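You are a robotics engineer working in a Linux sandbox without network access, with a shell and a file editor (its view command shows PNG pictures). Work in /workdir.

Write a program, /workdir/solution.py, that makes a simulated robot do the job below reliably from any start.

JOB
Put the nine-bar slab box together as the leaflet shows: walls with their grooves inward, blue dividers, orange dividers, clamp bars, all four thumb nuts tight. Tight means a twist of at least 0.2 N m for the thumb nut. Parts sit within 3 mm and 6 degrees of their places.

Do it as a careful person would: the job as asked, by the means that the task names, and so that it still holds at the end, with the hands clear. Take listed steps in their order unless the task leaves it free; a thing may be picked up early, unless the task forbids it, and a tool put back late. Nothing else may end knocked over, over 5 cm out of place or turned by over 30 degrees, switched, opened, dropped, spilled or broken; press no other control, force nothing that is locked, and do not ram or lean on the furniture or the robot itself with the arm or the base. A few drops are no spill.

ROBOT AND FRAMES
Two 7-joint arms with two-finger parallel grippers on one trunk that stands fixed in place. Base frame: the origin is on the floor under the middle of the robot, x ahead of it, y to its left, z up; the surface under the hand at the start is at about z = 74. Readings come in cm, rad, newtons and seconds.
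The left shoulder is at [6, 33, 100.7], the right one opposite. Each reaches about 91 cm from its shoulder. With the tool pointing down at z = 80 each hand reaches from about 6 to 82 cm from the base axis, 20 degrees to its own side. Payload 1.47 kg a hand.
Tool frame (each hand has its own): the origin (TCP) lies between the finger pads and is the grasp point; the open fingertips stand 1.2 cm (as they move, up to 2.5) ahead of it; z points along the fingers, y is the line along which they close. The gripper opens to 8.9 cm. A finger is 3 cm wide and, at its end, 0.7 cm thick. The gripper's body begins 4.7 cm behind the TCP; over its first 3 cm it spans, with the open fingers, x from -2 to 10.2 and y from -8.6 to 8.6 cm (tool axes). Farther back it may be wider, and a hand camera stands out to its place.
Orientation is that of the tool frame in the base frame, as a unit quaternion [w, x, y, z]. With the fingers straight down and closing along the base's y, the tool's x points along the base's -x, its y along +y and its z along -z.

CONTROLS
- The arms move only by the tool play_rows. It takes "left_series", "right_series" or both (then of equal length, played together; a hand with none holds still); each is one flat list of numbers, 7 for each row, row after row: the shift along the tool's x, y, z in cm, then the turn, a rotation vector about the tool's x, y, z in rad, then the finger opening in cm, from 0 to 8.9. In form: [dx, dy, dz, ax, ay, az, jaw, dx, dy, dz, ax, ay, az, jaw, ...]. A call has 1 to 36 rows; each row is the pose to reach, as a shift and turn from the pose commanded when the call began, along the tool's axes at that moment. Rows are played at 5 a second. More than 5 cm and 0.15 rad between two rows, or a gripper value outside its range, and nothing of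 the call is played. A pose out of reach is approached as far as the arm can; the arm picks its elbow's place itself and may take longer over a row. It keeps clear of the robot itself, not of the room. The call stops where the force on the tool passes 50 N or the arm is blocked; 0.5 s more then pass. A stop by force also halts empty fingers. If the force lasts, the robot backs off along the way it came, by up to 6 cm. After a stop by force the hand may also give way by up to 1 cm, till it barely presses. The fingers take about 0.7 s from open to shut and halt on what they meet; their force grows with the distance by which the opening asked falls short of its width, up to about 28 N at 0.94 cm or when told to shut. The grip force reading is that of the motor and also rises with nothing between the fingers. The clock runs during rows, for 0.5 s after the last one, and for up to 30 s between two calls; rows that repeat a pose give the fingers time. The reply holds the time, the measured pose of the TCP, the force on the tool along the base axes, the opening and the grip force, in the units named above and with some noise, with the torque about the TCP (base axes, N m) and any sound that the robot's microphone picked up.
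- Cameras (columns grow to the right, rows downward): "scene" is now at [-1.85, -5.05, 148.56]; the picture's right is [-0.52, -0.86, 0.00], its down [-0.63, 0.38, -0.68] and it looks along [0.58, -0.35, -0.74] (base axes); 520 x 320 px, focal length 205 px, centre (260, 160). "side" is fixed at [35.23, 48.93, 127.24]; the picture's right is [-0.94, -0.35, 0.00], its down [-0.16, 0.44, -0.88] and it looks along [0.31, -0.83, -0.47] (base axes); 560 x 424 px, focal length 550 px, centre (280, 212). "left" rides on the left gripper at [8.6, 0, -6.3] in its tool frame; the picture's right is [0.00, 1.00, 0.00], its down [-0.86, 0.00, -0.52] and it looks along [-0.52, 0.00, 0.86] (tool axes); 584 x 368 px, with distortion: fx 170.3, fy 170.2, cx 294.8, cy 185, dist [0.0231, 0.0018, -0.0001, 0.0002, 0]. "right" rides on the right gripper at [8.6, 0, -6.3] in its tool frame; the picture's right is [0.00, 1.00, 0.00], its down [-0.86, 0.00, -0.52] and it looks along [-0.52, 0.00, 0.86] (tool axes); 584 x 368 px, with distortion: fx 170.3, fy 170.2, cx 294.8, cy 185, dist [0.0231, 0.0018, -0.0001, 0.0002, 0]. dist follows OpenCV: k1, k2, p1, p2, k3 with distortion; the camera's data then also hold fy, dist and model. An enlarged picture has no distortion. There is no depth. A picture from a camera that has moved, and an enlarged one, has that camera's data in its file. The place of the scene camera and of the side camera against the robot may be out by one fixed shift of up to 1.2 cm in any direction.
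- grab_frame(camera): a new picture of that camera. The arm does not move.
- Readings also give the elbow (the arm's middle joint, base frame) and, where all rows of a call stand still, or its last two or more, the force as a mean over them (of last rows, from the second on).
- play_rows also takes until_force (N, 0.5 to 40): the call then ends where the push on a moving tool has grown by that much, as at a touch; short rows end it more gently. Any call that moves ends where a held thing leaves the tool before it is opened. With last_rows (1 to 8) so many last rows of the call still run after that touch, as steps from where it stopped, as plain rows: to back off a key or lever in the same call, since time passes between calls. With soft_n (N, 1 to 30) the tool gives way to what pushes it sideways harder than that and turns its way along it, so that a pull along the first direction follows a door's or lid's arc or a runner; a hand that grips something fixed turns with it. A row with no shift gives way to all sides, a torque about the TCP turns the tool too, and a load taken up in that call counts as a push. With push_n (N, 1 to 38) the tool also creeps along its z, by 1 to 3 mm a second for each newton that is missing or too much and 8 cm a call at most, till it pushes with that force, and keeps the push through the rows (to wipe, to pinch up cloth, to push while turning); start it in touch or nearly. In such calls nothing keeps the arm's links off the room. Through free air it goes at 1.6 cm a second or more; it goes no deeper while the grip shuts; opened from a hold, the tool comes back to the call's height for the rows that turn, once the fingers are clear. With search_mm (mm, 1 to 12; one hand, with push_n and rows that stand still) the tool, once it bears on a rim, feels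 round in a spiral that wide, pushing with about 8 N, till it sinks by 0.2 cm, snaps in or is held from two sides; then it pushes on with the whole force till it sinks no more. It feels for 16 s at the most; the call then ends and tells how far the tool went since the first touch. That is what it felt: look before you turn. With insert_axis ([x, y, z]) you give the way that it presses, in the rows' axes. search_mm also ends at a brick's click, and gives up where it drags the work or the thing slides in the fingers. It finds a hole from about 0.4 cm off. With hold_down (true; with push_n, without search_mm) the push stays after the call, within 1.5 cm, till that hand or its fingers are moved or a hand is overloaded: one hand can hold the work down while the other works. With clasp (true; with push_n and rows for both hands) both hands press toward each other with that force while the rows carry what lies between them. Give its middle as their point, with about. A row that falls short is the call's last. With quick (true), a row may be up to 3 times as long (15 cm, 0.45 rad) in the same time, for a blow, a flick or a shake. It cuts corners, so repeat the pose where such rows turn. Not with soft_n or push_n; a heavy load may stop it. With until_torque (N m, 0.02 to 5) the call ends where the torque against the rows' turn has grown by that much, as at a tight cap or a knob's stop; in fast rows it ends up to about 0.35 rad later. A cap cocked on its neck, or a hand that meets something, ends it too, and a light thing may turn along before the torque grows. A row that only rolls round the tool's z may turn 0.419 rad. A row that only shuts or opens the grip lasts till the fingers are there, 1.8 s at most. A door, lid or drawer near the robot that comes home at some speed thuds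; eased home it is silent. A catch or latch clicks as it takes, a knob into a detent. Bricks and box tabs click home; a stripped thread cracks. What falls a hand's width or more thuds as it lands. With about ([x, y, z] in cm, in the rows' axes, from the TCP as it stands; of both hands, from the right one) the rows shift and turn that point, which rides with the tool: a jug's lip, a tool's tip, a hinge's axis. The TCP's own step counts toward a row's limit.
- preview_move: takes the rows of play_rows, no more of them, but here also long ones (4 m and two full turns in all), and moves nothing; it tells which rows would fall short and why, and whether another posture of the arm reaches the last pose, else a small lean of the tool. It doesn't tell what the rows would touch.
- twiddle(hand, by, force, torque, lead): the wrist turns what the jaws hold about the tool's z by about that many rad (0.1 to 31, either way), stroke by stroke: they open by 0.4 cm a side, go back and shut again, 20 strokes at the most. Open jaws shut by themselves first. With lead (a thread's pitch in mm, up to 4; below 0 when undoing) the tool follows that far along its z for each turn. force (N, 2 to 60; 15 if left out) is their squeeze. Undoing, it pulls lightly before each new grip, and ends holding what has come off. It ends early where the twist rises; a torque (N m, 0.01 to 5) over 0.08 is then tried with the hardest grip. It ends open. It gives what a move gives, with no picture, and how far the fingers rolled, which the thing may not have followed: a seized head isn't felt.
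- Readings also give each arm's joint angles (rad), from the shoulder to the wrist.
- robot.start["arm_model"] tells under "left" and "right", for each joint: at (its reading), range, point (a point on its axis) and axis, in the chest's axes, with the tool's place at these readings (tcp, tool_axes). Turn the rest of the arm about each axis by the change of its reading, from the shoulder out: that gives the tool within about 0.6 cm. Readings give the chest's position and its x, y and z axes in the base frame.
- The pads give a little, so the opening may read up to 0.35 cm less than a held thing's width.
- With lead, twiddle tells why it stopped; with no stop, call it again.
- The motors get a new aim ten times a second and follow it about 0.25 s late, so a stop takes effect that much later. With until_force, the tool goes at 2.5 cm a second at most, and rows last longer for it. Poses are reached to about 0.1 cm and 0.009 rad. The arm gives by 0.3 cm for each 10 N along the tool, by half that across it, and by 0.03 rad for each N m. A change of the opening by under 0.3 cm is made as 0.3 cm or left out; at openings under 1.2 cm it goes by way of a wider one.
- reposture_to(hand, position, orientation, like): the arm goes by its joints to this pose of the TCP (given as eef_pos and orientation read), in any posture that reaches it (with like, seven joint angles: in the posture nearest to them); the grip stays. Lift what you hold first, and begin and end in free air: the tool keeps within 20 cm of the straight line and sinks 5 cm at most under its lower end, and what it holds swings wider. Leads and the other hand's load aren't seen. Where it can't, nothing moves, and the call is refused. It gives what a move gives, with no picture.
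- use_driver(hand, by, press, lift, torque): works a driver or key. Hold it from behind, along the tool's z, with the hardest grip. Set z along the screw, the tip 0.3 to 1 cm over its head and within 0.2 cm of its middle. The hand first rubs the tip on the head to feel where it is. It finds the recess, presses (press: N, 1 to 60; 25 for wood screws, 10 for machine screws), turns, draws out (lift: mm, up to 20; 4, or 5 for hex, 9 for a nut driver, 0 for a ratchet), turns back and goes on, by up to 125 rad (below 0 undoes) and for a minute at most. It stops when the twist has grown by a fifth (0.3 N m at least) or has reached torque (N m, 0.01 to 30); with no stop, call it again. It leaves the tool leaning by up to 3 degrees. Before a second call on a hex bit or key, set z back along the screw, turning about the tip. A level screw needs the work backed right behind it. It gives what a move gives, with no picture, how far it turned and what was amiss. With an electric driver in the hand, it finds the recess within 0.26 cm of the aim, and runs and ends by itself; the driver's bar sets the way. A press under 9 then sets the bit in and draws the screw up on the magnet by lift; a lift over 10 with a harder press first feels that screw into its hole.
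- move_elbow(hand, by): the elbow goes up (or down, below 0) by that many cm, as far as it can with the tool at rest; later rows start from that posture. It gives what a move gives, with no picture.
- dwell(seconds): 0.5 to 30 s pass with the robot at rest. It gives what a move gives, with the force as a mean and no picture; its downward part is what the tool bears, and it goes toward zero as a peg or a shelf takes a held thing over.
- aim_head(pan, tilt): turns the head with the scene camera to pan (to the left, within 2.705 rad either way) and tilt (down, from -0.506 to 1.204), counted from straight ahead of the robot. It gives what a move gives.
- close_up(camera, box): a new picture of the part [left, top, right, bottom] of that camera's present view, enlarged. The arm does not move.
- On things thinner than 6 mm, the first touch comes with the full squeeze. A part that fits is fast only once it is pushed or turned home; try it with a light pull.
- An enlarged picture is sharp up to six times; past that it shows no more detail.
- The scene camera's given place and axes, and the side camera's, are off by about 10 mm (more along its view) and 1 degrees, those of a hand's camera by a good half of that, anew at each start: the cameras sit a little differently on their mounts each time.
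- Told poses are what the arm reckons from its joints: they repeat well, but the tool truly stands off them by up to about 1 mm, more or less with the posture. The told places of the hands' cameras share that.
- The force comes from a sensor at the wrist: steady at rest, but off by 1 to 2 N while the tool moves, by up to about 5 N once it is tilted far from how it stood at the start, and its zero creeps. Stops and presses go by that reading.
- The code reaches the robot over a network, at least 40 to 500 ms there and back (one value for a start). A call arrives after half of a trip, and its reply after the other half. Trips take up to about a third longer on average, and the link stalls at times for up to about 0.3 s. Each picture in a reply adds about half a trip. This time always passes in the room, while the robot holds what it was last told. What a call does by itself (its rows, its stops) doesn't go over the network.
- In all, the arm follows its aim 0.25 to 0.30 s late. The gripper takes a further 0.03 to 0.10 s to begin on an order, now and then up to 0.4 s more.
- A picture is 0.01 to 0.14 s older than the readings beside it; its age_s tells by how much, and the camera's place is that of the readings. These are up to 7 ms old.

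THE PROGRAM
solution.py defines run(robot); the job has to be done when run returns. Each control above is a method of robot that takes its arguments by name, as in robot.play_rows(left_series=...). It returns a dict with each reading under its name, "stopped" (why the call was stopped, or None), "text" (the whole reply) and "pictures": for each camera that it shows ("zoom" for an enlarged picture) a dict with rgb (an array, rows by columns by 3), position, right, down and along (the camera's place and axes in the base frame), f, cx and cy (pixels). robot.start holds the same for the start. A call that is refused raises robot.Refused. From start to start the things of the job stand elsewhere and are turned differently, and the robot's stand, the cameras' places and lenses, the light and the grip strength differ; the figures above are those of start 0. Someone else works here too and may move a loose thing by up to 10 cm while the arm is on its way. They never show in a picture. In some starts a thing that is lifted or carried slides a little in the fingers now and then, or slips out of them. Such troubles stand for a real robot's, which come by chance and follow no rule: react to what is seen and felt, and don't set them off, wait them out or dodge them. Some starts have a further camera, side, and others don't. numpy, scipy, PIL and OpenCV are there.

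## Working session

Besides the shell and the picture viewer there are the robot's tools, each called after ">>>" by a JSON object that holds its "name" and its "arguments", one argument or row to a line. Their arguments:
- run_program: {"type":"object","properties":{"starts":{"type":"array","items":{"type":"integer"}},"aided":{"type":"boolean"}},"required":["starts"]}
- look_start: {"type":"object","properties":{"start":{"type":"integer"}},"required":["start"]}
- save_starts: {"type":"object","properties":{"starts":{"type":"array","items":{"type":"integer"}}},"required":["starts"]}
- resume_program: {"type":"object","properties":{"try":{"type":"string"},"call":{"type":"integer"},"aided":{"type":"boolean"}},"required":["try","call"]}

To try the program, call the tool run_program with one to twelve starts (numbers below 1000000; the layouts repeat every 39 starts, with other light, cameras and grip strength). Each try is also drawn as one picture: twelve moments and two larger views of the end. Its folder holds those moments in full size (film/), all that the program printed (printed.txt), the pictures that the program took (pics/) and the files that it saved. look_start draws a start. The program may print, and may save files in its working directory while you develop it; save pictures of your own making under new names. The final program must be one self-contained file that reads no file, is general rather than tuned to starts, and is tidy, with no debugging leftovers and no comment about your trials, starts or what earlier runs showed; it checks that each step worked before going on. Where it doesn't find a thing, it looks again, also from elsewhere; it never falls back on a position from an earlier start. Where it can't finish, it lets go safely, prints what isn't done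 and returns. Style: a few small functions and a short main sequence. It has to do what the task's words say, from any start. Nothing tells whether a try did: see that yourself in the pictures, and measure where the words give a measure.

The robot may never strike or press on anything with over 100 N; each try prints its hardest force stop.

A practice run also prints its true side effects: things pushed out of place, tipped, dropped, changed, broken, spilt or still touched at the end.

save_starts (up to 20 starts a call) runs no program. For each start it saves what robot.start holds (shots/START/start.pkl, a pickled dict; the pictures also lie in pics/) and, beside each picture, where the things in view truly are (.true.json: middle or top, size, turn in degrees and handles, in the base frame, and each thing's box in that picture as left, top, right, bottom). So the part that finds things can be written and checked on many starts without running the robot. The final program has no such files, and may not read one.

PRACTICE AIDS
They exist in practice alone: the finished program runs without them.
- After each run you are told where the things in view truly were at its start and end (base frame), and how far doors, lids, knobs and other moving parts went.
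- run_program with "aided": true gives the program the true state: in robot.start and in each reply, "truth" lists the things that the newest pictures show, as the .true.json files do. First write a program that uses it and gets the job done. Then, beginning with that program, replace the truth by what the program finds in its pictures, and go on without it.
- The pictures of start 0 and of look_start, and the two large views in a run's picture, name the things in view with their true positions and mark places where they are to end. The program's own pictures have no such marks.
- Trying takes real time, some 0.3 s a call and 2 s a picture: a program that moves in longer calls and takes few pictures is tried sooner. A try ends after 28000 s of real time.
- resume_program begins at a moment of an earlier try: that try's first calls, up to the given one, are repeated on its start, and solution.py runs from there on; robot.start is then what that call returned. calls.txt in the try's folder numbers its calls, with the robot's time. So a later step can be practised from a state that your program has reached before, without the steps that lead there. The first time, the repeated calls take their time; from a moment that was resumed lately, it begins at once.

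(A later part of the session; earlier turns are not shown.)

```bash
cd /workdir; ls; ls dev; cat dev/sol.py
```

```text
dev
pics
runs
shots
solution.py
start0
__pycache__
an1.py
an2.py
an3.py
an4.py
base1.py
d.py
data.py
ed.py
kin.py
lg
lib0.py
mont.py
mounts.pkl
pic.py
runner.py
short.py
sol.py
spy.py
t1.py
t2.py
t3.py
t4.py
t5.py
t6.py
t7.py
t8.py
t9.py
truths.py
v.py
vt.py
"""Puts the nine-bar slab box together. Lengths are in cm; poses are 4 x 4 matrices in the base frame."""
from itertools import combinations, islice, product

import cv2
import numpy as np
from numpy.linalg import inv, norm
from scipy.ndimage import center_of_mass, maximum_filter
from scipy.optimize import least_squares
from scipy.spatial.transform import Rotation

TABLE = 74.0
CRUISE = TABLE + 15.5
CELL = 0.2
PLAY = 1.4
SEEN = 0.38
SURVEY = [(46, -14, -1), (61, -10, -1), (64, -50, -1), (48, -48, -1), (48, -48, 1), (64, -50, 1), (61, -10, 1), (46, -14, 1)]
NUDGES = [(0, 0, 0, 0)] + [size * sign * np.array(way) for size in (0.18, 0.36)
                           for way in ((0, 1, 0, 0), (1, 0, 0, 0), (0, 0, 0, 0.1)) for sign in (1, -1)]
QUARTER = np.pi / 2
CORNERS = [(1, -1), (1, 1), (-1, -1), (-1, 1)]


class Stuck(Exception):
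    """A step could not be done."""


class Dropped(Exception):
    """The fingers no longer hold their part."""


# ---------------------------------------------------------------- geometry

def frame(x=0, y=0, z=0, yaw=0, pitch=0, roll=0):
    pose = np.eye(4)
    pose[:3, :3] = Rotation.from_euler("ZYX", [yaw, pitch, roll]).as_matrix()
    pose[:3, 3] = x, y, z
    return pose


def from_axes(axes, origin):
    return np.vstack([np.transpose([*axes, origin]), [0, 0, 0, 1]])


def coords(pose):
    return np.r_[pose[:3, 3], Rotation.from_matrix(pose[:3, :3]).as_euler("ZYX")]


def downward(x=0, y=0, z=0, yaw=0, lean=0):
    """A tool pose with the fingers down, the camera on the side `yaw`, leaning out toward that side."""
    return frame(x, y, z, yaw, -lean, np.pi)


def at_height(pose, z):
    return frame(z=z - pose[2, 3]) @ pose


def apply(pose, points):
    return np.asarray(points) @ pose[:3, :3].T + pose[:3, 3]


def wrap(angle):
    return (angle + np.pi) % (2 * np.pi) - np.pi


def level_grid(x0, x1, y0, y1, z, step):
    return np.stack(np.broadcast_arrays(np.arange(x0, x1, step)[:, None], np.arange(y0, y1, step), z), -1)


def as_blocks(rows):
    """Rows (x0, x1, y0, y1, z0, z1) as an array of lower and upper bounds."""
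    return np.sort(np.reshape([row[:6] for row in rows], (-1, 3, 2)))


def hidden(eye, points, pose, blocks):
    """Which points the blocks at that pose hide from the eye."""
    eye, points = apply(inv(pose), eye), apply(inv(pose), points)
    reach = (blocks - eye[:, None]) / (points - eye + 1e-9)[:, None, :, None]
    enter, leave = reach.min(3).max(2), reach.max(3).min(2)
    return ((enter < leave) & (enter < 0.985) & (leave > 0)).any(1)


def distances(points, blocks):
    return norm(points[:, None] - points[:, None].clip(blocks[..., 0], blocks[..., 1]), axis=2)


def clearance(points, pose, blocks):
    """The least distance from the points to the blocks at that pose."""
    return distances(apply(inv(pose), points), blocks).min(initial=99)


def gripper_blocks(gap):
    half = gap / 2 + 0.03
    return as_blocks([(x0, x1, side * y0, side * y1, z0, z1) for side in (1, -1) for x0, x1, y0, y1, z0, z1 in (
        (-1.1, 1.1, half, half + 0.8, -2, 2.6), (-1.6, 1.6, half, half + 1.7, -2.2, 0.5),
        (-1.6, 1.9, half / 2 + 0.3, half + 2.8, -4.7, -2.2), (-4, 3.9, 0, 6.5, -12, -4.7))])


# ---------------------------------------------------------------- the parts

def block_edges(block):
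    """The twelve edges of a block, each as a row of points."""
    (x0, x1), (y0, y1), (z0, z1) = as_blocks([block])[0]
    bottom, top = ([(x0 + dx, y0 + dy, z), (x1 - dx, y0 + dy, z), (x1 - dx, y1 - dy, z), (x0 + dx, y1 - dy, z)]
                   for dx, dy, z in ((0, 0, z0), (*block[6:], z1)))
    ends = [(ring[k - 1], ring[k]) for ring in (bottom, top) for k in range(4)] + [(p, (*p[:2], z1 - 0.4)) for p in bottom]
    return [np.linspace(a, b, int(2 * norm(np.subtract(a, b))) + 3) for a, b in ends]


class Kind:
    """A part's shape about its middle, its tint against the table, and how far the fingertips go down its sides.

    A block is (x0, x1, y0, y1, z0, z1, chamfer in x, chamfer in y); a circle on the top is (x, radius)."""

    def __init__(self, name, blocks, tint, bite=0.0, circles=(), symmetry=2):
        self.name, self.blocks, self.tint, self.bite = name, as_blocks(blocks), tint, bite
        self.half, self.round = self.blocks[..., 1].max(0), symmetry > 2
        self.turns = [frame(yaw=2 * np.pi * k / symmetry) for k in range(symmetry)]
        lines = [line for block in blocks for line in block_edges(block) if not self.round]
        for x, radius in circles:
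            turn = np.linspace(0, 2 * np.pi, int(9 + 20 * radius))
            lines.append(radius * np.c_[np.cos(turn), np.sin(turn), 0 * turn] + [x, 0, self.half[2]])
        strokes = np.concatenate([np.stack([line[:-1], line[1:]], 1) for line in lines])
        self.strokes = strokes[(distances(strokes.mean(1), self.blocks) < 0.12).sum(1) == 1]


class Thing:
    def __init__(self, kind, pose):
        self.kind, self.pose = kind, pose

    @property
    def points(self):
        return apply(self.pose, self.kind.strokes.mean(1))


def wall(name, half, groove):
    panels = ((0.48 - half, -groove - 0.2), (0.2 - groove, groove - 0.2), (groove + 0.2, half - 0.48))
    blocks = [(-half, half, 0, 0.6, -2.5, 2.5, 0, 0.1)] + [(*span, -0.6, 0, -2.5, 2.5, 0.19, 0) for span in panels]
    return Kind(name, blocks, (0, 0.5, 0.5), 2.7, symmetry=1)


def divider(name, spans, tint):
    return Kind(name, [(*span, -0.15, 0.15, -2.45, 2.45, 0, 0.06) for span in spans], tint, 2.7)


BASE = Kind("base", [(-11.7, 11.7, -9.6, 9.6, -0.6, 0.6, 0, 0)]
            + [(9.3 * i, 11.5 * i, 7.2 * j, 9.4 * j, 0.6, 5.6, 0, 0) for i, j in CORNERS], (-2, 0, 1.5))
LONG, SHORT = wall("long wall", 9.75, 3.15), wall("short wall", 7.65, 2.45)
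BLUE = divider("blue divider", [(-9.8, -3.5), (-2.8, 2.8), (3.5, 9.8)], (-0.5, 0, 0.5))
ORANGE = divider("orange divider", [(-7.7, 7.7)], (0.6, 0, -0.4))
BAR = Kind("clamp bar", [(-11.7, 11.7, -1.1, 1.1, -0.5, 0.5, 0, 0)], (-0.5, -0.5, 0), 0.75, [(10.6, 0.4), (-10.6, 0.4)])
NUT = Kind("thumb nut", [(-1.3, 1.3, -1.3, 1.3, -0.6, 0.6, 0, 0)], (0, 1, -1), 0.95, [(0, 1.25), (0, 0.33)], 24)

RACK = [(BLUE, 0), (ORANGE, 3.5), (SHORT, -4), (LONG, -8.3)]
LEAFLET = [(LONG, frame(0, 7.8, 3.1)), (LONG, frame(0, -7.8, 3.1, np.pi)),
           *[(SHORT, frame(9.9 * side, 0, 3.1, -QUARTER * side)) for side in (1, -1)],
           *[(BLUE, frame(0, 2.45 * side, 3.05)) for side in (1, -1)],
           *[(ORANGE, frame(3.15 * side, 0, 3.05, QUARTER)) for side in (1, -1)],
           *[(BAR, frame(0, 8.5 * side, 6.1)) for side in (-1, 1)],
           *[(NUT, frame(10.6 * i, 8.5 * j, 7.2)) for i, j in CORNERS]]


# ---------------------------------------------------------------- seeing

class View:
    """A hand camera's picture with the tool pose it was taken from."""

    def __init__(self, picture, tool, gap, mount):
        self.image = np.float32(picture["rgb"])
        self.focal = picture["f"], picture.get("fy", picture["f"])
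        self.centre = picture["cx"] - 0.5, picture["cy"] - 0.5
        self.dist = picture.get("dist", [0] * 4)[:4]
        self.tool, self.mount, self.gripper = tool, mount, gripper_blocks(gap)

    @property
    def pose(self):
        return self.tool @ self.mount

    def project(self, points):
        local = apply(inv(self.pose), points)
        flat = local[..., :2] / np.maximum(local[..., 2:], 0.1)
        k1, k2, p1, p2 = self.dist
        r2 = (flat ** 2).sum(-1, keepdims=True)
        return (flat * (1 + r2 * (k1 + r2 * k2) + 2 * flat @ [[p2], [p1]]) + r2 * [p2, p1]) * self.focal + self.centre

    def sees(self, points, things=()):
        pixels = self.project(points)
        seen = np.all((pixels > 3) & (pixels < np.array(self.image.shape[1::-1]) - 4), -1)
        for pose, blocks in [(self.tool, self.gripper)] + [(thing.pose, thing.kind.blocks) for thing in things]:
            seen[seen] = ~hidden(self.pose[:3, 3], points[seen], pose, blocks)
        return seen

    def sample(self, pixels):
        return cv2.remap(self.image, np.float32(pixels), None, cv2.INTER_CUBIC, borderMode=cv2.BORDER_REPLICATE)

    def plan(self, grid):
        """The picture laid flat on a level grid of points, and where that is valid."""
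        coarse = grid[::4, ::4]
        rays = coarse - self.pose[:3, 3]
        valid = self.sees(coarse) & (norm(rays[..., :2], axis=2) < -1.5 * rays[..., 2])
        return self.sample(self.project(grid)).clip(0), cv2.resize(np.float32(valid), grid.shape[1::-1]) > 0.99


def grain_matches(views, search):
    """Pairs of (tool pose, camera ray) that show the same patch of the table's grain."""
    step, half = 0.15, 16
    grid, edge = level_grid(22, 86, -80, 20, TABLE, step), half + search
    plans = []
    for view in views:
        image, valid = view.plan(grid)
        grey = np.log(image.mean(2) + 20)
        grain = np.tanh(8 * (cv2.GaussianBlur(grey, None, 1) - cv2.GaussianBlur(grey, None, 4)))
        plans.append((view, grain * valid, cv2.erode(np.uint8(valid), np.ones((2 * half, 2 * half)))))
    for (one, grain1, valid1), (two, grain2, valid2) in combinations(plans, 2):
        for i, j in 24 * np.argwhere((valid1 & valid2)[edge:-edge:24, edge:-edge:24]) + edge:
            score = cv2.matchTemplate(grain2[i - edge:i + edge, j - edge:j + edge],
                                      grain1[i - half:i + half, j - half:j + half], cv2.TM_CCOEFF_NORMED)
            if score.max() > 0.6:
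                offset = step * (np.array(center_of_mass((score / score.max() - 0.75).clip(0))) - search)
                yield ((one.tool, two.tool),
                       (apply(inv(one.pose), grid[i, j]), apply(inv(two.pose), grid[i, j] + [*offset, 0])))


def calibrate(views):
    """Finds how the camera really sits on the hand, by making the table's grain agree between the views."""
    def misfit(error):
        poses = tools @ mount @ frame(*error)
        ways = np.einsum("...ij,...j", poses[..., :3, :3], rays)
        spots = poses[..., :2, 3] + ways[..., :2] * ((TABLE - poses[..., 2, 3]) / ways[..., 2])[..., None]
        return (spots[:, 0] - spots[:, 1]).ravel()

    mount = views[0].mount
    for search in (30, 8, 3):
        matches = list(grain_matches(views, search))
        if len(matches) < 50:
            raise Stuck("the table's grain can't be made out")
        tools, rays = map(np.array, zip(*matches))
        mount[:] = mount @ frame(*least_squares(misfit, np.zeros(6), loss="cauchy", f_scale=0.02 * search, x_scale="jac").x)


def edge_support(view, strokes, anchor, slack):
    """A function that tells, for small steps of the anchor, how well each stroke lies on an edge of the picture."""
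    ends, middle = view.project(strokes), strokes.mean(1)
    along = ends[:, 1] - ends[:, 0]
    normal = along[:, ::-1] * [1, -1] / norm(along, axis=1)[:, None]
    moved = [view.project(apply(anchor @ frame(*nudge) @ inv(anchor), middle)) for nudge in 1e-4 * np.eye(6)]
    slope = 3e4 * ((moved - view.project(middle)) * normal).sum(2).T  # in thirds of a pixel
    width = int(min(2.5 * norm(slope * slack, axis=1).max(), 200)) + 12
    across = ends[:, :1] + np.arange(-width - 3, width + 4)[:, None] / 3 * normal[:, None]
    profile = np.mean([view.sample(across + part * along[:, None]) for part in (0.2, 0.4, 0.6, 0.8)], 0)
    rise = norm(profile[:, 6:] - profile[:, :-6], axis=2)
    contrast = (rise == maximum_filter(rise, (1, 7))) * rise / (0.12 * norm(profile[:, 3:-3], axis=2) + 7)
    support = np.log1p(5 * cv2.GaussianBlur(contrast ** 2, (19, 1), 2))
    return lambda steps: np.take_along_axis(support, np.int32(slope @ steps.T + width + 0.5).clip(0, 2 * width), 1)


def fit(views, things, slack, others=()):
    """Moves the things, as one body, onto their edges in the views; tells what share of the edges was found.

    The slack is how far each coordinate of the first thing may be off."""
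    slack, total, dice = np.add(slack, 1e-9), np.zeros(6), np.random.default_rng(0)
    for spreads in ((1, 1, 0.7, 0.5, 0.3, 0.2), (0.2, 0.1, 0.05, 0.02)):
        anchor, step = things[0].pose, np.zeros(6)
        strokes = np.concatenate([apply(thing.pose, thing.kind.strokes) for thing in things])
        seen = [(view, strokes[view.sees(strokes.mean(1), {*things, *others})]) for view in views]
        supports = [edge_support(view, part, anchor, slack * spreads[0]) for view, part in seen if len(part) > 5]
        if not supports:
            return 0.0
        for spread in spreads:
            steps = np.vstack([step, step + spread * slack * dice.normal(size=(1200, 6))])
            support = np.concatenate([each(steps) for each in supports])
            best = np.argmax(support.sum(0) - norm((total + steps) / slack, axis=1) ** 2)
            step = steps[best]
        total += step
        shift(things, anchor @ frame(*step))
    return 1 - np.exp(-support[:, best]).mean()


def shift(things, pose):
    """Gives the first thing this pose, and takes the others along."""
    change = pose @ inv(things[0].pose)
    for thing in things:
        thing.pose = change @ thing.pose


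def mosaic(views, z):
    """A level grid of points, and the views' median colour there as a log ratio to the table's."""
    grid = level_grid(22, 98, -86, 22, z, CELL)
    plans = [np.ma.array(np.log(image + 15), mask=np.dstack([~valid] * 3)) for image, valid in (view.plan(grid) for view in views)]
    image = np.ma.median(np.ma.stack(plans), 0)
    return grid, np.float32((image - np.ma.median(image, (0, 1))).filled(0))


def candidates(views, kind, z, count):
    """The poses at that height where the mosaic looks most like the kind's top, each with its score."""
    top = kind.blocks[0, 2, 1]
    grid, image = mosaic(views, z + top)
    feature = image @ np.float32(kind.tint)
    size = CELL * int((norm(kind.half[:2]) + 2) / CELL)
    around, yaws = level_grid(-size, size + 0.01, -size, size + 0.01, 0, CELL), np.arange(1 if kind.round else 60) * np.pi / 60
    scores = []
    for yaw in yaws:
        local = abs(apply(frame(yaw=-yaw), around))
        outside = norm(local, axis=2) - kind.half[0] if kind.round else (local - kind.half)[..., :2].max(2)
        inner, mean, square = (cv2.filter2D(feature ** power, -1, mask / mask.sum())
                               for power, mask in ((1, outside < 0.1), (1, outside < 1.3), (2, outside < 1.3)))
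        share = (outside < 0.1).sum() / (outside < 1.3).sum()
        scores.append((inner - mean) * np.sqrt(share / (1 - share) / (square - mean ** 2 + 0.01)))
    best = np.max(scores, 0)
    peaks = sorted(map(tuple, np.argwhere(best == maximum_filter(best, 13))), key=lambda cell: -best[cell])
    return [(best[cell], frame(*grid[cell][:2], z, yaws[np.argmax([score[cell] for score in scores])])) for cell in peaks[:count]]
< truncated lines 349-445 >
...w = middle[2] + stray[:, 2].min() < min(middle[2], CRUISE) - 0.8
        if (low or norm(stray[:, :2], axis=1).max() > 5) and norm((goal - self.aim)[:3] * [10, 10, 10, 1]) > 8:
            self.travel(straight)
            return self.travel(goal)
        if self.call("reposture_to", hand=self.hand, position=goal[:3, 3].tolist(), like=angles.tolist(),
                     orientation=np.roll(Rotation.from_matrix(goal[:3, :3]).as_quat(), 1).tolist()):
            raise Stuck("the arm met something on its way")
        self.aim = goal

    def rest(self):
        self.travel(downward(44, 1.2 * self.shoulder[1], TABLE + 32))

    def move(self, goal, step=4.0, **limits):
        """Goes straight to a nearby pose; tells why it was stopped, if it was."""
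        start, change = self.aim, inv(self.aim) @ goal
        row = np.r_[change[:3, 3], Rotation.from_matrix(change[:3, :3]).as_rotvec()]
        count = min(int(max(norm(row[:3]) / step, norm(row[3:]) / 0.14)) + 1, 36)
        self.aim = goal
        stopped = self.play(np.linspace(0, row, count + 1)[1:], **limits)
        if stopped and "line" in stopped:
            way = (goal - start)[:3, 3]
            self.aim = frame(*way * ((self.pose - goal)[:3, 3] @ way) / (way @ way + 1e-9)) @ goal
        return stopped

    def play(self, rows, **limits):
        series = [float(value) for row in rows for value in (*row, self.jaw)]
        return self.call("play_rows", **{f"{self.hand}_series": series}, **limits)

    def grip(self, jaw):
        self.jaw, self.holding = jaw, False
        self.play([np.zeros(6)])

    def rise(self):
        self.move(at_height(self.aim, max(self.aim[2, 3], CRUISE)), 2)

    def lower(self, goal, free):
        """Goes down to the goal, feeling its way from `free` cm over it; tells how far short it ended."""
        self.move(frame(z=free) @ goal, 2)
        self.move(goal, 0.5, until_force=6)
        return self.pose[2, 3] - goal[2, 3]

    def push_at(self, pose):
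        """Goes to a nearby pose; tells the upward force on the tool there."""
        self.move(pose, 2)
        return self.reading("ft_force")[2]

    def ease_in(self, goal, depth):
        """Lowers the held part into a seat that deep, shifting it where it catches at the mouth; tells whether it is home."""
        def over(height):
            return frame(z=height) @ level @ frame(*nudges[0]) @ inv(level) @ goal

        level, nudges = frame(*coords(goal)[:4]), list(NUDGES)
        unloaded = self.push_at(over(depth + 1.3))
        for height in np.arange(depth + 0.9, depth - 0.7, -0.25):
            while self.push_at(over(height)) > unloaded + 1.6:
                self.move(over(height + 0.5))
                del nudges[0]
                if not nudges:
                    return False
                self.move(over(height + 0.5))
        return self.lower(over(-0.3), height + 0.3) < 1.5

    def release(self):
        self.grip(self.gap + PLAY)
        self.rise()

    def screw(self, wrist, step=0.4, **limits):
        """Rolls the wrist toward that angle along a 1 mm thread; tells why it was stopped, if it was."""
        angle = np.clip(wrist - self.reading("joint angles")[6], -35 * step, 35 * step)
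        row = np.array([0, 0, angle / (20 * np.pi), 0, 0, angle])
        self.aim = self.aim @ frame(z=row[2], yaw=angle)
        return self.play(np.linspace(0, row, int(abs(angle) / step) + 2)[1:], **limits)

    def look(self):
        self.call("dwell", seconds=0.5)
        return View(self.robot.grab_frame(camera=self.hand)["pictures"][self.hand], self.pose, self.gap, self.mount)

    def look_at(self, thing, yaw, lean=0.15):
        """Pictures of the thing from its two sides, with the hand leaning out as far as its reach needs."""
        views, bearing = [], self.bearing(thing.pose)
        for side in (-5, 5):
            poses = (frame(*thing.pose[:2, 3], TABLE + 6, bearing, -more) @ downward(0, 0, 0, yaw - bearing, lean) @ frame(-3, side, -13)
                     for more in np.arange(0, 1.2, 0.03))
            self.travel(next(filter(self.reaches, (at_height(pose, max(pose[2, 3], CRUISE)) for pose in poses))))
            views.append(self.look())
        return views


# ---------------------------------------------------------------- the job

class Job:
    """What is known of the table, and the steps that work on it. `box` is the base with the parts already in it."""

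    def __init__(self, robot):
        self.arm, self.helper = Arm(robot, "right", 0.42), Arm(robot, "left", 0)
        self.box, self.loose, self.clutter = [Thing(BASE, frame(z=TABLE + 0.6))], [], np.zeros((0, 3))
        self.base = self.box[0]

    @property
    def things(self):
        return self.box + self.loose

    def obstacles(self, apart_from):
        return np.vstack([self.clutter, *[thing.points for thing in self.things if thing is not apart_from]])

    def get_ready(self):
        self.helper.rest()
        self.arm.move(downward(44, -24, TABLE + 30, -2.6))

    def survey(self):
        views = []
        for x, y, side in SURVEY:
            self.arm.travel(downward(x, y, TABLE + 30, side * QUARTER))
            views.append(self.arm.look())
        return views

    def take_stock(self):
        """Finds the base, the parts, and whatever else of colour lies about."""
        self.arm.grip(0)
        views = self.survey()
        calibrate(views)
        if not find(views, self.box, []):
            raise Stuck("the base wasn't found")
        self.base.pose = max((self.base.pose @ turn for turn in BASE.turns), key=lambda pose: pose[1, 0])
        racks = [[Thing(kind, frame(0, y, TABLE + 0.6 + kind.half[2])) for kind, y in RACK] for _ in range(2)]
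        for group in racks + [[Thing(kind, frame(z=TABLE + kind.half[2]))] for kind in [BAR] * 2 + [NUT] * 4]:
            if find(views, group, self.things):
                self.loose += group
        grid, image = mosaic(views, TABLE + 1)
        self.clutter = grid[::3, ::3][np.ptp(image[::3, ::3], axis=2) > 0.4]
        for nut in (thing for thing in self.loose if thing.kind is NUT):
            self.clutter = self.clutter[norm(self.clutter - nut.pose[:3, 3], axis=1) > 2.2]

    def locate(self, group, yaw, lean=0.15):
        """Measures where the group stands; if it has gone, searches the table for it and says no."""
        views = self.arm.look_at(group[0], yaw, lean)
        if fit(views, group, (0.6, 0.3, 0, 0.02, 0, 0), self.things) > SEEN:
            return True
        find(self.survey(), group, self.things)
        return False

    def best_grip(self, thing):
        """The cost, arm and tool pose of the most upright grip that keeps clear of the neighbours."""
        kind, obstacles, options = thing.kind, self.obstacles(thing), []
        x, y, z, yaw = coords(thing.pose)[:4]
        for arm in (self.arm, self.helper):
            for turn in np.arange(0, 6.2, np.pi / (12 if kind.round else 1)):
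                grips = (downward(x, y, z + kind.half[2] - kind.bite, yaw + turn, lean) @ frame(min(2 * lean, 1.1), 0, -2.4)
                         for lean in np.arange(0, 1.11, 0.05))
                for grip in islice(filter(arm.reaches, grips), 1):
                    room = clearance(obstacles, grip, gripper_blocks(2 * kind.half[1] + PLAY))
                    options.append((4 * max(1.3 - room, 0) - 5 * coords(grip)[4] + 0.1 * arm.twist(grip), arm, grip))
            if options:
                return min(options, key=lambda option: option[0])
        raise Stuck(f"a {kind.name} is out of reach")

    def grasp(self, thing, arm, grip):
        """Closes the fingers on the thing; tells its pose in them."""
        width = 2 * thing.kind.half[1]
        arm.travel(at_height(grip, CRUISE))
        arm.grip(width + PLAY)
        if arm.lower(grip, thing.kind.bite + 2) > 0.3:
            raise Dropped
        arm.grip(0)
        if not 0.12 < arm.gap or abs(arm.gap - width) > 0.4:
            raise Dropped
        arm.holding = True
        x, _, z = apply(inv(arm.pose), thing.pose[:3, 3])
        return from_axes((inv(grip) @ thing.pose)[:3, :3].T, (x, 0, z))

    def free_spot(self, thing, arm, grip):
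        """A tool pose that sets the thing down on bare table within easy reach."""
        obstacles, hold, (_, _, z, _, pitch, _) = self.obstacles(thing)[::3], inv(grip) @ thing.pose, coords(grip)

        def merit(tool):
            room = clearance(obstacles, tool @ hold, thing.kind.blocks)
            return min(room, 5, apply(tool @ hold, thing.kind.strokes)[..., 0].min() - 26) - 0.02 * norm(tool - grip)

        spots = [frame(x, y, z) for x, y in product(range(34, 66, 3), range(-64, 4, 3))]
        tools = [downward(*spot[:3, 3], arm.bearing(spot) + turn, -pitch) for spot in spots if self.arm.reaches(spot @ downward())
                 for turn in ([0] if thing.kind.round else np.linspace(-QUARTER, QUARTER, 5))]
        return max(filter(arm.reaches, tools), key=merit)

    def set_aside(self, thing, arm, grip):
        spot = self.free_spot(thing, arm, grip)
        hold = self.grasp(thing, arm, grip)
        arm.rise()
        arm.travel(at_height(spot, CRUISE))
        arm.lower(spot, 2)
        thing.pose = spot @ hold

    def tool_for(self, kind, place, hold):
        return min((self.base.pose @ place @ turn @ inv(hold) for turn in kind.turns), key=self.arm.twist)

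    def insert(self, kind, place, hold):
        """Brings the held part down into its place; tells whether it went in."""
        arm = self.arm
        for _ in range(3):
            arm.rise()
            _, _, _, yaw, pitch, _ = coords(self.tool_for(kind, place, hold))
            if self.locate(self.box, yaw, -pitch):
                goal = self.tool_for(kind, place, hold)
                arm.travel(at_height(goal, CRUISE))
                if self.start_nut(goal) if kind is NUT else arm.ease_in(goal, 2 if kind is BAR else 5):
                    return True
        arm.rise()
        return False

    def start_nut(self, goal):
        """Feels the held nut onto its stud and gives it a first turn; tells whether it then resists a light pull."""
        arm = self.arm
        unloaded = arm.push_at(frame(z=2.2) @ goal)
        arm.play(np.zeros((5, 6)), push_n=5, search_mm=5)
        arm.aim = arm.pose
        arm.screw(2.6, until_torque=0.15)
        return arm.push_at(frame(z=0.3) @ arm.pose) < unloaded - 1.5

    def tighten(self, nut):
        """Runs a started nut down stroke by stroke, then twists it tight."""
        arm, (x, y, z) = self.arm, nut.pose[:3, 3]
        seated = False
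        for _ in range(12):
            arm.grip(3.9)
            arm.screw(0 if seated else -2.6)
            arm.move(downward(x, y, z + 2.1, coords(arm.aim)[3]))
            arm.grip(0)
            if arm.gap < 2:
                raise Dropped
            if seated and (arm.screw(2.6, 0.03, until_torque=0.3) or abs(arm.reading("ft_torque")[2]) > 0.23):
                return
            seated = arm.screw(2.6, until_torque=0.15)
        raise Stuck("a thumb nut doesn't come tight")

    def sits(self, thing, place):
        """Whether new pictures show the thing in its place."""
        views = self.arm.look_at(thing, coords(self.arm.aim)[3] * (thing.kind is not NUT))
        fit(views, [*self.box, thing], (0.3, 0.3, 0, 0.015, 0, 0), self.things)
        wanted = thing.points
        seen = fit(views, [thing], (0.05, 0.05, 0.3, 0, 0.02, 0), self.things)
        return seen > SEEN and abs(thing.points - wanted).max() < 0.5

    def attempt(self, thing, place=None):
        """Tries once to bring the thing to its place in the box, or else to a free spot; tells whether it is in the box."""
        _, arm, grip = self.best_grip(thing)
        if not self.locate([thing], coords(grip)[3] if arm is self.arm else self.arm.bearing(grip)):
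            return False
        _, arm, grip = self.best_grip(thing)
        if arm is self.helper:
            self.arm.rest()
        done = False
        try:
            if place is None or arm is self.helper or -coords(grip)[4] > (0.01 if thing.kind is NUT else 0.31):
                self.set_aside(thing, arm, grip)
            elif self.insert(thing.kind, place, self.grasp(thing, arm, grip)):
                thing.pose = self.base.pose @ place
                if thing.kind is NUT:
                    self.tighten(thing)
                done = True
            else:
                arm.travel(at_height(grip, CRUISE))
                arm.ease_in(grip, 2)
        except Dropped:
            pass
        arm.release()
        if arm is self.helper:
            arm.rest()
        return done and (self.sits(thing, place) or True)

    def add(self, kind, place):
        """Puts one part of that kind into its place."""
        def effort(thing):
            turn = coords(inv(thing.pose) @ self.base.pose @ place)[3]
            return self.best_grip(thing)[0] + 10 * abs(turn) * (kind is SHORT)

        for _ in range(8):
            spare = Thing(kind, frame(z=TABLE + kind.half[2]))
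            if all(thing.kind is not kind for thing in self.loose) and find(self.survey(), [spare], self.things):
                self.loose.append(spare)
            thing = min((thing for thing in self.loose if thing.kind is kind), key=effort, default=None)
            if thing and self.attempt(thing, place):
                thing.pose = self.base.pose @ place
                self.loose.remove(thing)
                self.box.append(thing)
                return
        raise Stuck(f"no {kind.name} could be brought to its place")

    def make_room(self):
        """Clears the table for the base to come within the hand's upright reach; tells how far that is."""
        studs = [(self.base.pose @ place)[:2, 3] for kind, place in LEAFLET if kind is NUT]
        pull = max(norm(studs - self.arm.shoulder[:2], axis=1).max() - 68, 0)
        near = frame(-pull) @ self.base.pose
        self.clutter = np.vstack([self.clutter, *apply(near, level_grid(-11.5, 12, -9.5, 10, 0, 1))])
        for thing in self.loose:
            for _ in range(5):
                if thing.kind in (BAR, NUT) and clearance(thing.points, near, BASE.blocks) < 2.5:
                    self.attempt(thing)
        return pull

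    def slide_box(self, handle, by):
        """Slides the box away from the robot, holding it by one of its parts."""
        self.locate(self.box, QUARTER)
        _, arm, grip = self.best_grip(handle)
        self.grasp(handle, arm, grip)
        arm.move(frame(by) @ arm.aim, 0.5, until_force=20)
        shift(self.box, frame(*(arm.pose - grip)[:2, 3]) @ self.base.pose)
        arm.release()


def run(robot):
    job = Job(robot)
    job.get_ready()
    job.take_stock()
    pull = job.make_room()
    job.add(*LEAFLET[0])
    job.slide_box(job.box[1], -pull)
    for kind, place in LEAFLET[1:]:
        job.add(kind, place)
    job.slide_box(job.box[10], pull)
    job.arm.rest()
```

```bash
cd /workdir; cat dev/runner.py; cat dev/lg; cat dev/ed.py; cat dev/spy.py; cat solution.py
```

```text
"""dev only: runs sol.run with logging"""
import sol, spy, traceback, time, pickle, numpy as np
from sol import *
def c4(p): c=coords(p); c[3:]=np.degrees(c[3:]); return c
def hook(robot):
    robot=spy.Spy(robot); say=robot.say
    def truth(t):
        c=[x for x in robot.truth if x['name'].endswith(t.kind.name)]
        if not c: return ''
        x=min(c,key=lambda x:norm(np.array(x['centre'][:2])-t.pose[:2,3])); return f"true {x['centre']} {x['yaw']} {x['tilt']} err {t.pose[:3,3]-x['centre']}"
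    fit0,find0=sol.fit,sol.find; quiet=[0]
    def fit(views,things,slack,others=()):
        p=things[0].pose; q=fit0(views,things,slack,others)
        if not quiet[0]: say(f'  #fit {things[0].kind.name} n={len(things)} v={len(views)} q={q:.2f} at {c4(things[0].pose)[:4]} moved {c4(inv(p)@things[0].pose)}',truth(things[0]))
        return q
    def find(views,group,*a):
        quiet[0]=1; t=time.time(); r=find0(views,group,*a); quiet[0]=0; say(f'  #find {group[0].kind.name} n={len(group)} {r} at {c4(group[0].pose)[:4]} {time.time()-t:.1f}s'); return r
    sol.fit,sol.find=fit,find
    def show(a): return f'{a.kind.name}@{c4(a.pose)[:4].round(1)}' if isinstance(a,Thing) else a.name if isinstance(a,Kind) else a.hand if isinstance(a,Arm) else str(c4(a)) if np.shape(a)==(4,4) else '%.2f'%a if isinstance(a,float) else str(a)
    def wrapm(cls,name,begin=True):
        f=getattr(cls,name,None)
        def g(self,*a,**k):
            if begin: say(f'#{name}',*map(show,a))
            if name=='add': pickle.dump(dict(box=[(t.kind.name,t.pose) for t in self.box],loose=[(t.kind.name,t.pose) for t in self.loose],clutter=self.clutter,mount=self.arm.mount,start={k:v for k,v in robot.start.items() if k=='arm_model'}),open(f'state{robot.n}.pkl','wb'))
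            try: r=f(self,*a,**k)
            except Exception as e: say(f'#{name} raised {e!r}'); raise
            if r is not None: say(f'  #{name} ->',show(r),*([] if begin else map(show,a)))
            return r
        if f: setattr(cls,name,g)
    for n in ('add','attempt','set_aside','slide_box','tighten','make_room','grasp','sits','start_nut'): wrapm(Job,n)
    wrapm(Arm,'lower',False); wrapm(Arm,'ease_in')
    return robot
def run(robot):
    robot=hook(robot)
    try: sol.run(robot)
    except Exception: robot.say(traceback.format_exc()); print(traceback.format_exc()[-120:])
KINDS={k.name:k for k in (BASE,LONG,SHORT,BLUE,ORANGE,BAR,NUT)}
def resume(robot,d,n):
    """Job as it stood at the add() that began after call n of run d"""
    robot=hook(robot)
    robot.start=pickle.load(open(f'/workdir/runs/{d}/replies.pkl','rb'))[2]
    job=Job(robot); st=pickle.load(open(f'/workdir/runs/{d}/state{n}.pkl','rb'))
    job.box=[Thing(KINDS[k],p) for k,p in st['box']]; job.loose=[Thing(KINDS[k],p) for k,p in st['loose']]; job.base=job.box[0]; job.clutter=st['clutter']; job.arm.mount[:]=st['mount']
    r=robot.dwell(seconds=0.5)
    for a in (job.arm,job.helper): a.reply=r; a.aim=a.pose; a.jaw=0 if a.reading('finger_force')>10 else a.gap
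    return robot,job
#!/bin/bash
# compact log: lg RUN FROM TO (line numbers)
sed -n "${2:-1},${3:-\$}p" /workdir/runs/$1/log.txt | sed -E 's/ +/ /g; s/\[ /[/g; s/ \]/]/g; s/-?0\. /0 /g; s/-?0\.\]/0]/g; s/ rt=[0-9]+//; s/ t=[0-9.]+//' | cut -c1-${W:-190}
"""dev: replace top-level defs / methods in sol.py"""
import re
def between(s,a,b,new):
    i=s.index(a); j=s.index(b,i+1); return s[:i]+new+s[j:]
def rep(s,a,b):
    assert s.count(a)==1,(s.count(a),a); return s.replace(a,b)
"""dev only: wraps the robot, logs every call and keeps the replies for replay"""
import numpy as np, pickle, time, sys, traceback
from scipy.spatial.transform import Rotation
np.set_printoptions(precision=2,suppress=True,linewidth=220)
class Spy:
    def __init__(s,robot):
        s.robot=robot; s.start=robot.start; s.Refused=robot.Refused; s.f=open('log.txt','w'); s.rec=open('replies.pkl','wb'); s.n=0; s.t0=time.time(); s.truth=robot.start.get('truth',[]); s.keep('start',{},robot.start)
    def keep(s,name,kw,r):
        r=dict(r); r['pictures']={k:{a:b for a,b in p.items() if a!='rgb'} for k,p in r.get('pictures',{}).items()}
        pickle.dump((name,kw,r),s.rec); s.rec.flush()
    def say(s,*a): print(*a,file=s.f,flush=True)
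    def __getattr__(s,name):
        def call(**kw):
            try: r=getattr(s.robot,name)(**kw)
            except s.Refused as e: s.say('REFUSED',name,e,{k:v for k,v in kw.items() if 'series' not in k}); s.keep(name,kw,{'refused':str(e)}); raise
            s.n+=1; s.keep(name,kw,r); s.truth=r.get('truth',s.truth); s.say(line(s.n,name,kw,r),'rt=%d'%(time.time()-s.t0)); return r
        return call
def line(n,name,kw,r):
    h='left' if 'left_series' in kw or kw.get('hand')=='left' else 'right'
    if h+'_eef_pos' not in r: return f'{n} {name}'
    a=Rotation.from_quat(r[h+'_orientation'],scalar_first=True).as_euler('ZYX',degrees=True)
    extra=[x[:110] for x in r['text'].split('\n') if not x.startswith(('left_','right_','chest','head','clock','right joints','left joints','stops so','hardest','truth'))]
    return f"{n} {name[:5]} t={r['clock']} p={r[h+'_eef_pos']} a={a[0]:.1f},{-a[1]:.1f},{a[2]%360-180:.1f} F={r[h+'_ft_force']} T={r[h+'_ft_torque']} g={r[h+'_finger_gap']} ".replace(', ',',')+' | '.join(extra)
def load(d):
    import glob,cv2
    out=[]
    with open(f'/workdir/runs/{d}/replies.pkl','rb') as f:
        while True:
            try: out.append(pickle.load(f))
            except (EOFError,pickle.UnpicklingError): break
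    fs=iter(sorted([f for f in glob.glob(f'/workdir/runs/{d}/pics/*.png') if '/000_' not in f],key=lambda f:int(f.split('/')[-1].split('_')[0])))
    for name,kw,r in out[1:]:
        for p in r.get('pictures',{}).values(): p['file']=next(fs)
    return out
import sys; sys.path.insert(0,'/workdir/dev')
from runner import run
```

```bash
cd /workdir; sed -n 295,410p dev/sol.py
```

```text
    top = kind.blocks[0, 2, 1]
    grid, image = mosaic(views, z + top)
    feature = image @ np.float32(kind.tint)
    size = CELL * int((norm(kind.half[:2]) + 2) / CELL)
    around, yaws = level_grid(-size, size + 0.01, -size, size + 0.01, 0, CELL), np.arange(1 if kind.round else 60) * np.pi / 60
    scores = []
    for yaw in yaws:
        local = abs(apply(frame(yaw=-yaw), around))
        outside = norm(local, axis=2) - kind.half[0] if kind.round else (local - kind.half)[..., :2].max(2)
        inner, mean, square = (cv2.filter2D(feature ** power, -1, mask / mask.sum())
                               for power, mask in ((1, outside < 0.1), (1, outside < 1.3), (2, outside < 1.3)))
        share = (outside < 0.1).sum() / (outside < 1.3).sum()
        scores.append((inner - mean) * np.sqrt(share / (1 - share) / (square - mean ** 2 + 0.01)))
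    best = np.max(scores, 0)
    peaks = sorted(map(tuple, np.argwhere(best == maximum_filter(best, 13))), key=lambda cell: -best[cell])
    return [(best[cell], frame(*grid[cell][:2], z, yaws[np.argmax([score[cell] for score in scores])])) for cell in peaks[:count]]


def find(views, group, known):
    """Puts the group where the views show it best, apart from the other known things; tells whether they show it."""
    first, others = group[0], [thing for thing in known if thing not in group]
    trials = [(0, first.pose)]
    for likeness, pose in candidates(views, first.kind, first.pose[2, 3], 8 if first.kind.round else 4):
        if all(clearance(pose[None, :3, 3], other.pose, other.kind.blocks) > 1 for other in others):
            for flip in (0, np.pi):
                shift(group, pose @ frame(yaw=flip))
                trials.append((likeness * fit(views, group, (0.5, 0.5, 0, 0.03, 0, 0), others), first.pose))
    merit, pose = max(trials, key=lambda trial: trial[0])
    shift(group, pose)
    return merit > (0.42 if first.kind.round else 0.18)


# ---------------------------------------------------------------- moving

class Arm:
    """One arm; `aim` is its commanded tool pose."""

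    def __init__(self, robot, hand, swivel):
        start = robot.start
        self.robot, self.hand, self.swivel, self.reply = robot, hand, swivel, start
        self.model = start["arm_model"][hand]
        self.chest = from_axes(start["chest axes"], start["chest position"])
        self.shoulder = apply(self.chest, self.model["point"][1])
        self.aim, self.jaw, self.holding = self.pose, 8.9, False
        camera = start["pictures"][hand]
        self.mount = inv(self.pose) @ from_axes([camera[key] for key in ("right", "down", "along")], camera["position"])

    def reading(self, name):
        return np.array(self.reply[f"{self.hand}_{name}"])

    @property
    def pose(self):
        turn = Rotation.from_quat(np.roll(self.reading("orientation"), -1))
        return from_axes(turn.as_matrix().T, self.reading("eef_pos"))

    @property
    def gap(self):
        return float(self.reading("finger_gap"))

    def call(self, control, **arguments):
        self.reply = getattr(self.robot, control)(**arguments)
        stopped = self.reply["stopped"]
        if stopped and "measured" in stopped or "out of reach" in self.reply["text"]:
            self.aim = self.pose
        if self.holding and self.gap < 0.12:
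            self.holding = False
            raise Dropped
        return stopped

    def forward(self, angles):
        """The tool pose and the joints' places at these joint angles."""
        pose, places = self.chest, []
        for point, axis, turn in zip(self.model["point"], self.model["axis"], angles - self.model["at"]):
            places.append(apply(pose, point))
            spin = cv2.Rodrigues(np.multiply(axis, turn / norm(axis)))[0]
            pose = pose @ from_axes(spin.T, point - spin @ point)
        return pose @ from_axes(self.model["tool_axes"], self.model["tcp"]), np.array(places)

    def posture(self, pose):
        """Joint angles for a tool pose, with the elbow up and swung toward the trunk, away from the furniture."""
        def misfit(angles):
            tool, places = self.forward(angles)
            elbow, wrist = places[[3, 5]] - self.shoulder
            left = np.cross([0, 0, 1], wrist)
            swivel = np.arctan2(elbow @ left, elbow @ np.cross(wrist, left) / norm(wrist))
            return np.r_[((tool - pose)[:3] * [20, 20, 20, 1]).ravel(), 5 * (swivel - wanted)]

        bearing, wanted = self.bearing(pose), np.interp(-coords(pose)[4], [0.2, 0.5], [self.swivel, 0])
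        swing = wanted * np.interp(norm(pose[:2, 3] - self.shoulder[:2]), [30, 65], [4.5, 1.5])
        sense = np.sign(self.model["axis"][0][2]) ** np.arange(1, 8)
        guess = sense * [bearing + swing, 0.6, -swing, 1.8, wanted, 1, bearing - coords(pose)[3]]
        return wrap(least_squares(misfit, guess, max_nfev=30).x)

    def bearing(self, pose):
        return np.arctan2(*(pose[:3, 3] - self.shoulder)[1::-1])

    def twist(self, pose):
        """How far the wrist is rolled from its middle at that tool pose."""
        return abs(wrap(coords(pose)[3] - self.bearing(pose)))

    def reaches(self, pose):
        axis = pose[:3, 2]
        wrists = [at_height(pose, z)[:3, 3] - 24.7 * axis - self.shoulder for z in (pose[2, 3], CRUISE)]
        return np.hypot(norm(np.cross(wrists, axis), axis=1) - 7.6, wrists @ axis).max() < 63.6 and self.twist(pose) < 2.4

    def travel(self, goal):
        """Goes through free air by the joints, in stages short enough that a load neither dips nor swings wide."""
        start = self.reading("joint angles")
        angles = self.posture(goal)
        halfway, middle = self.forward((start + angles) / 2)[0], (coords(self.aim) + coords(goal)) / 2
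        straight = downward(*middle[:3], coords(halfway)[3], -middle[4])
        stray = apply(halfway, [(10, 0, 4), (-10, 0, 4)]) - apply(straight, [(10, 0, 4), (-10, 0, 4)])
        low = middle[2] + stray[:, 2].min() < min(middle[2], CRUISE) - 0.8
        if (low or norm(stray[:, :2], axis=1).max() > 5) and norm((goal - self.aim)[:3] * [10, 10, 10, 1]) > 8:
            self.travel(straight)
            return self.travel(goal)
```

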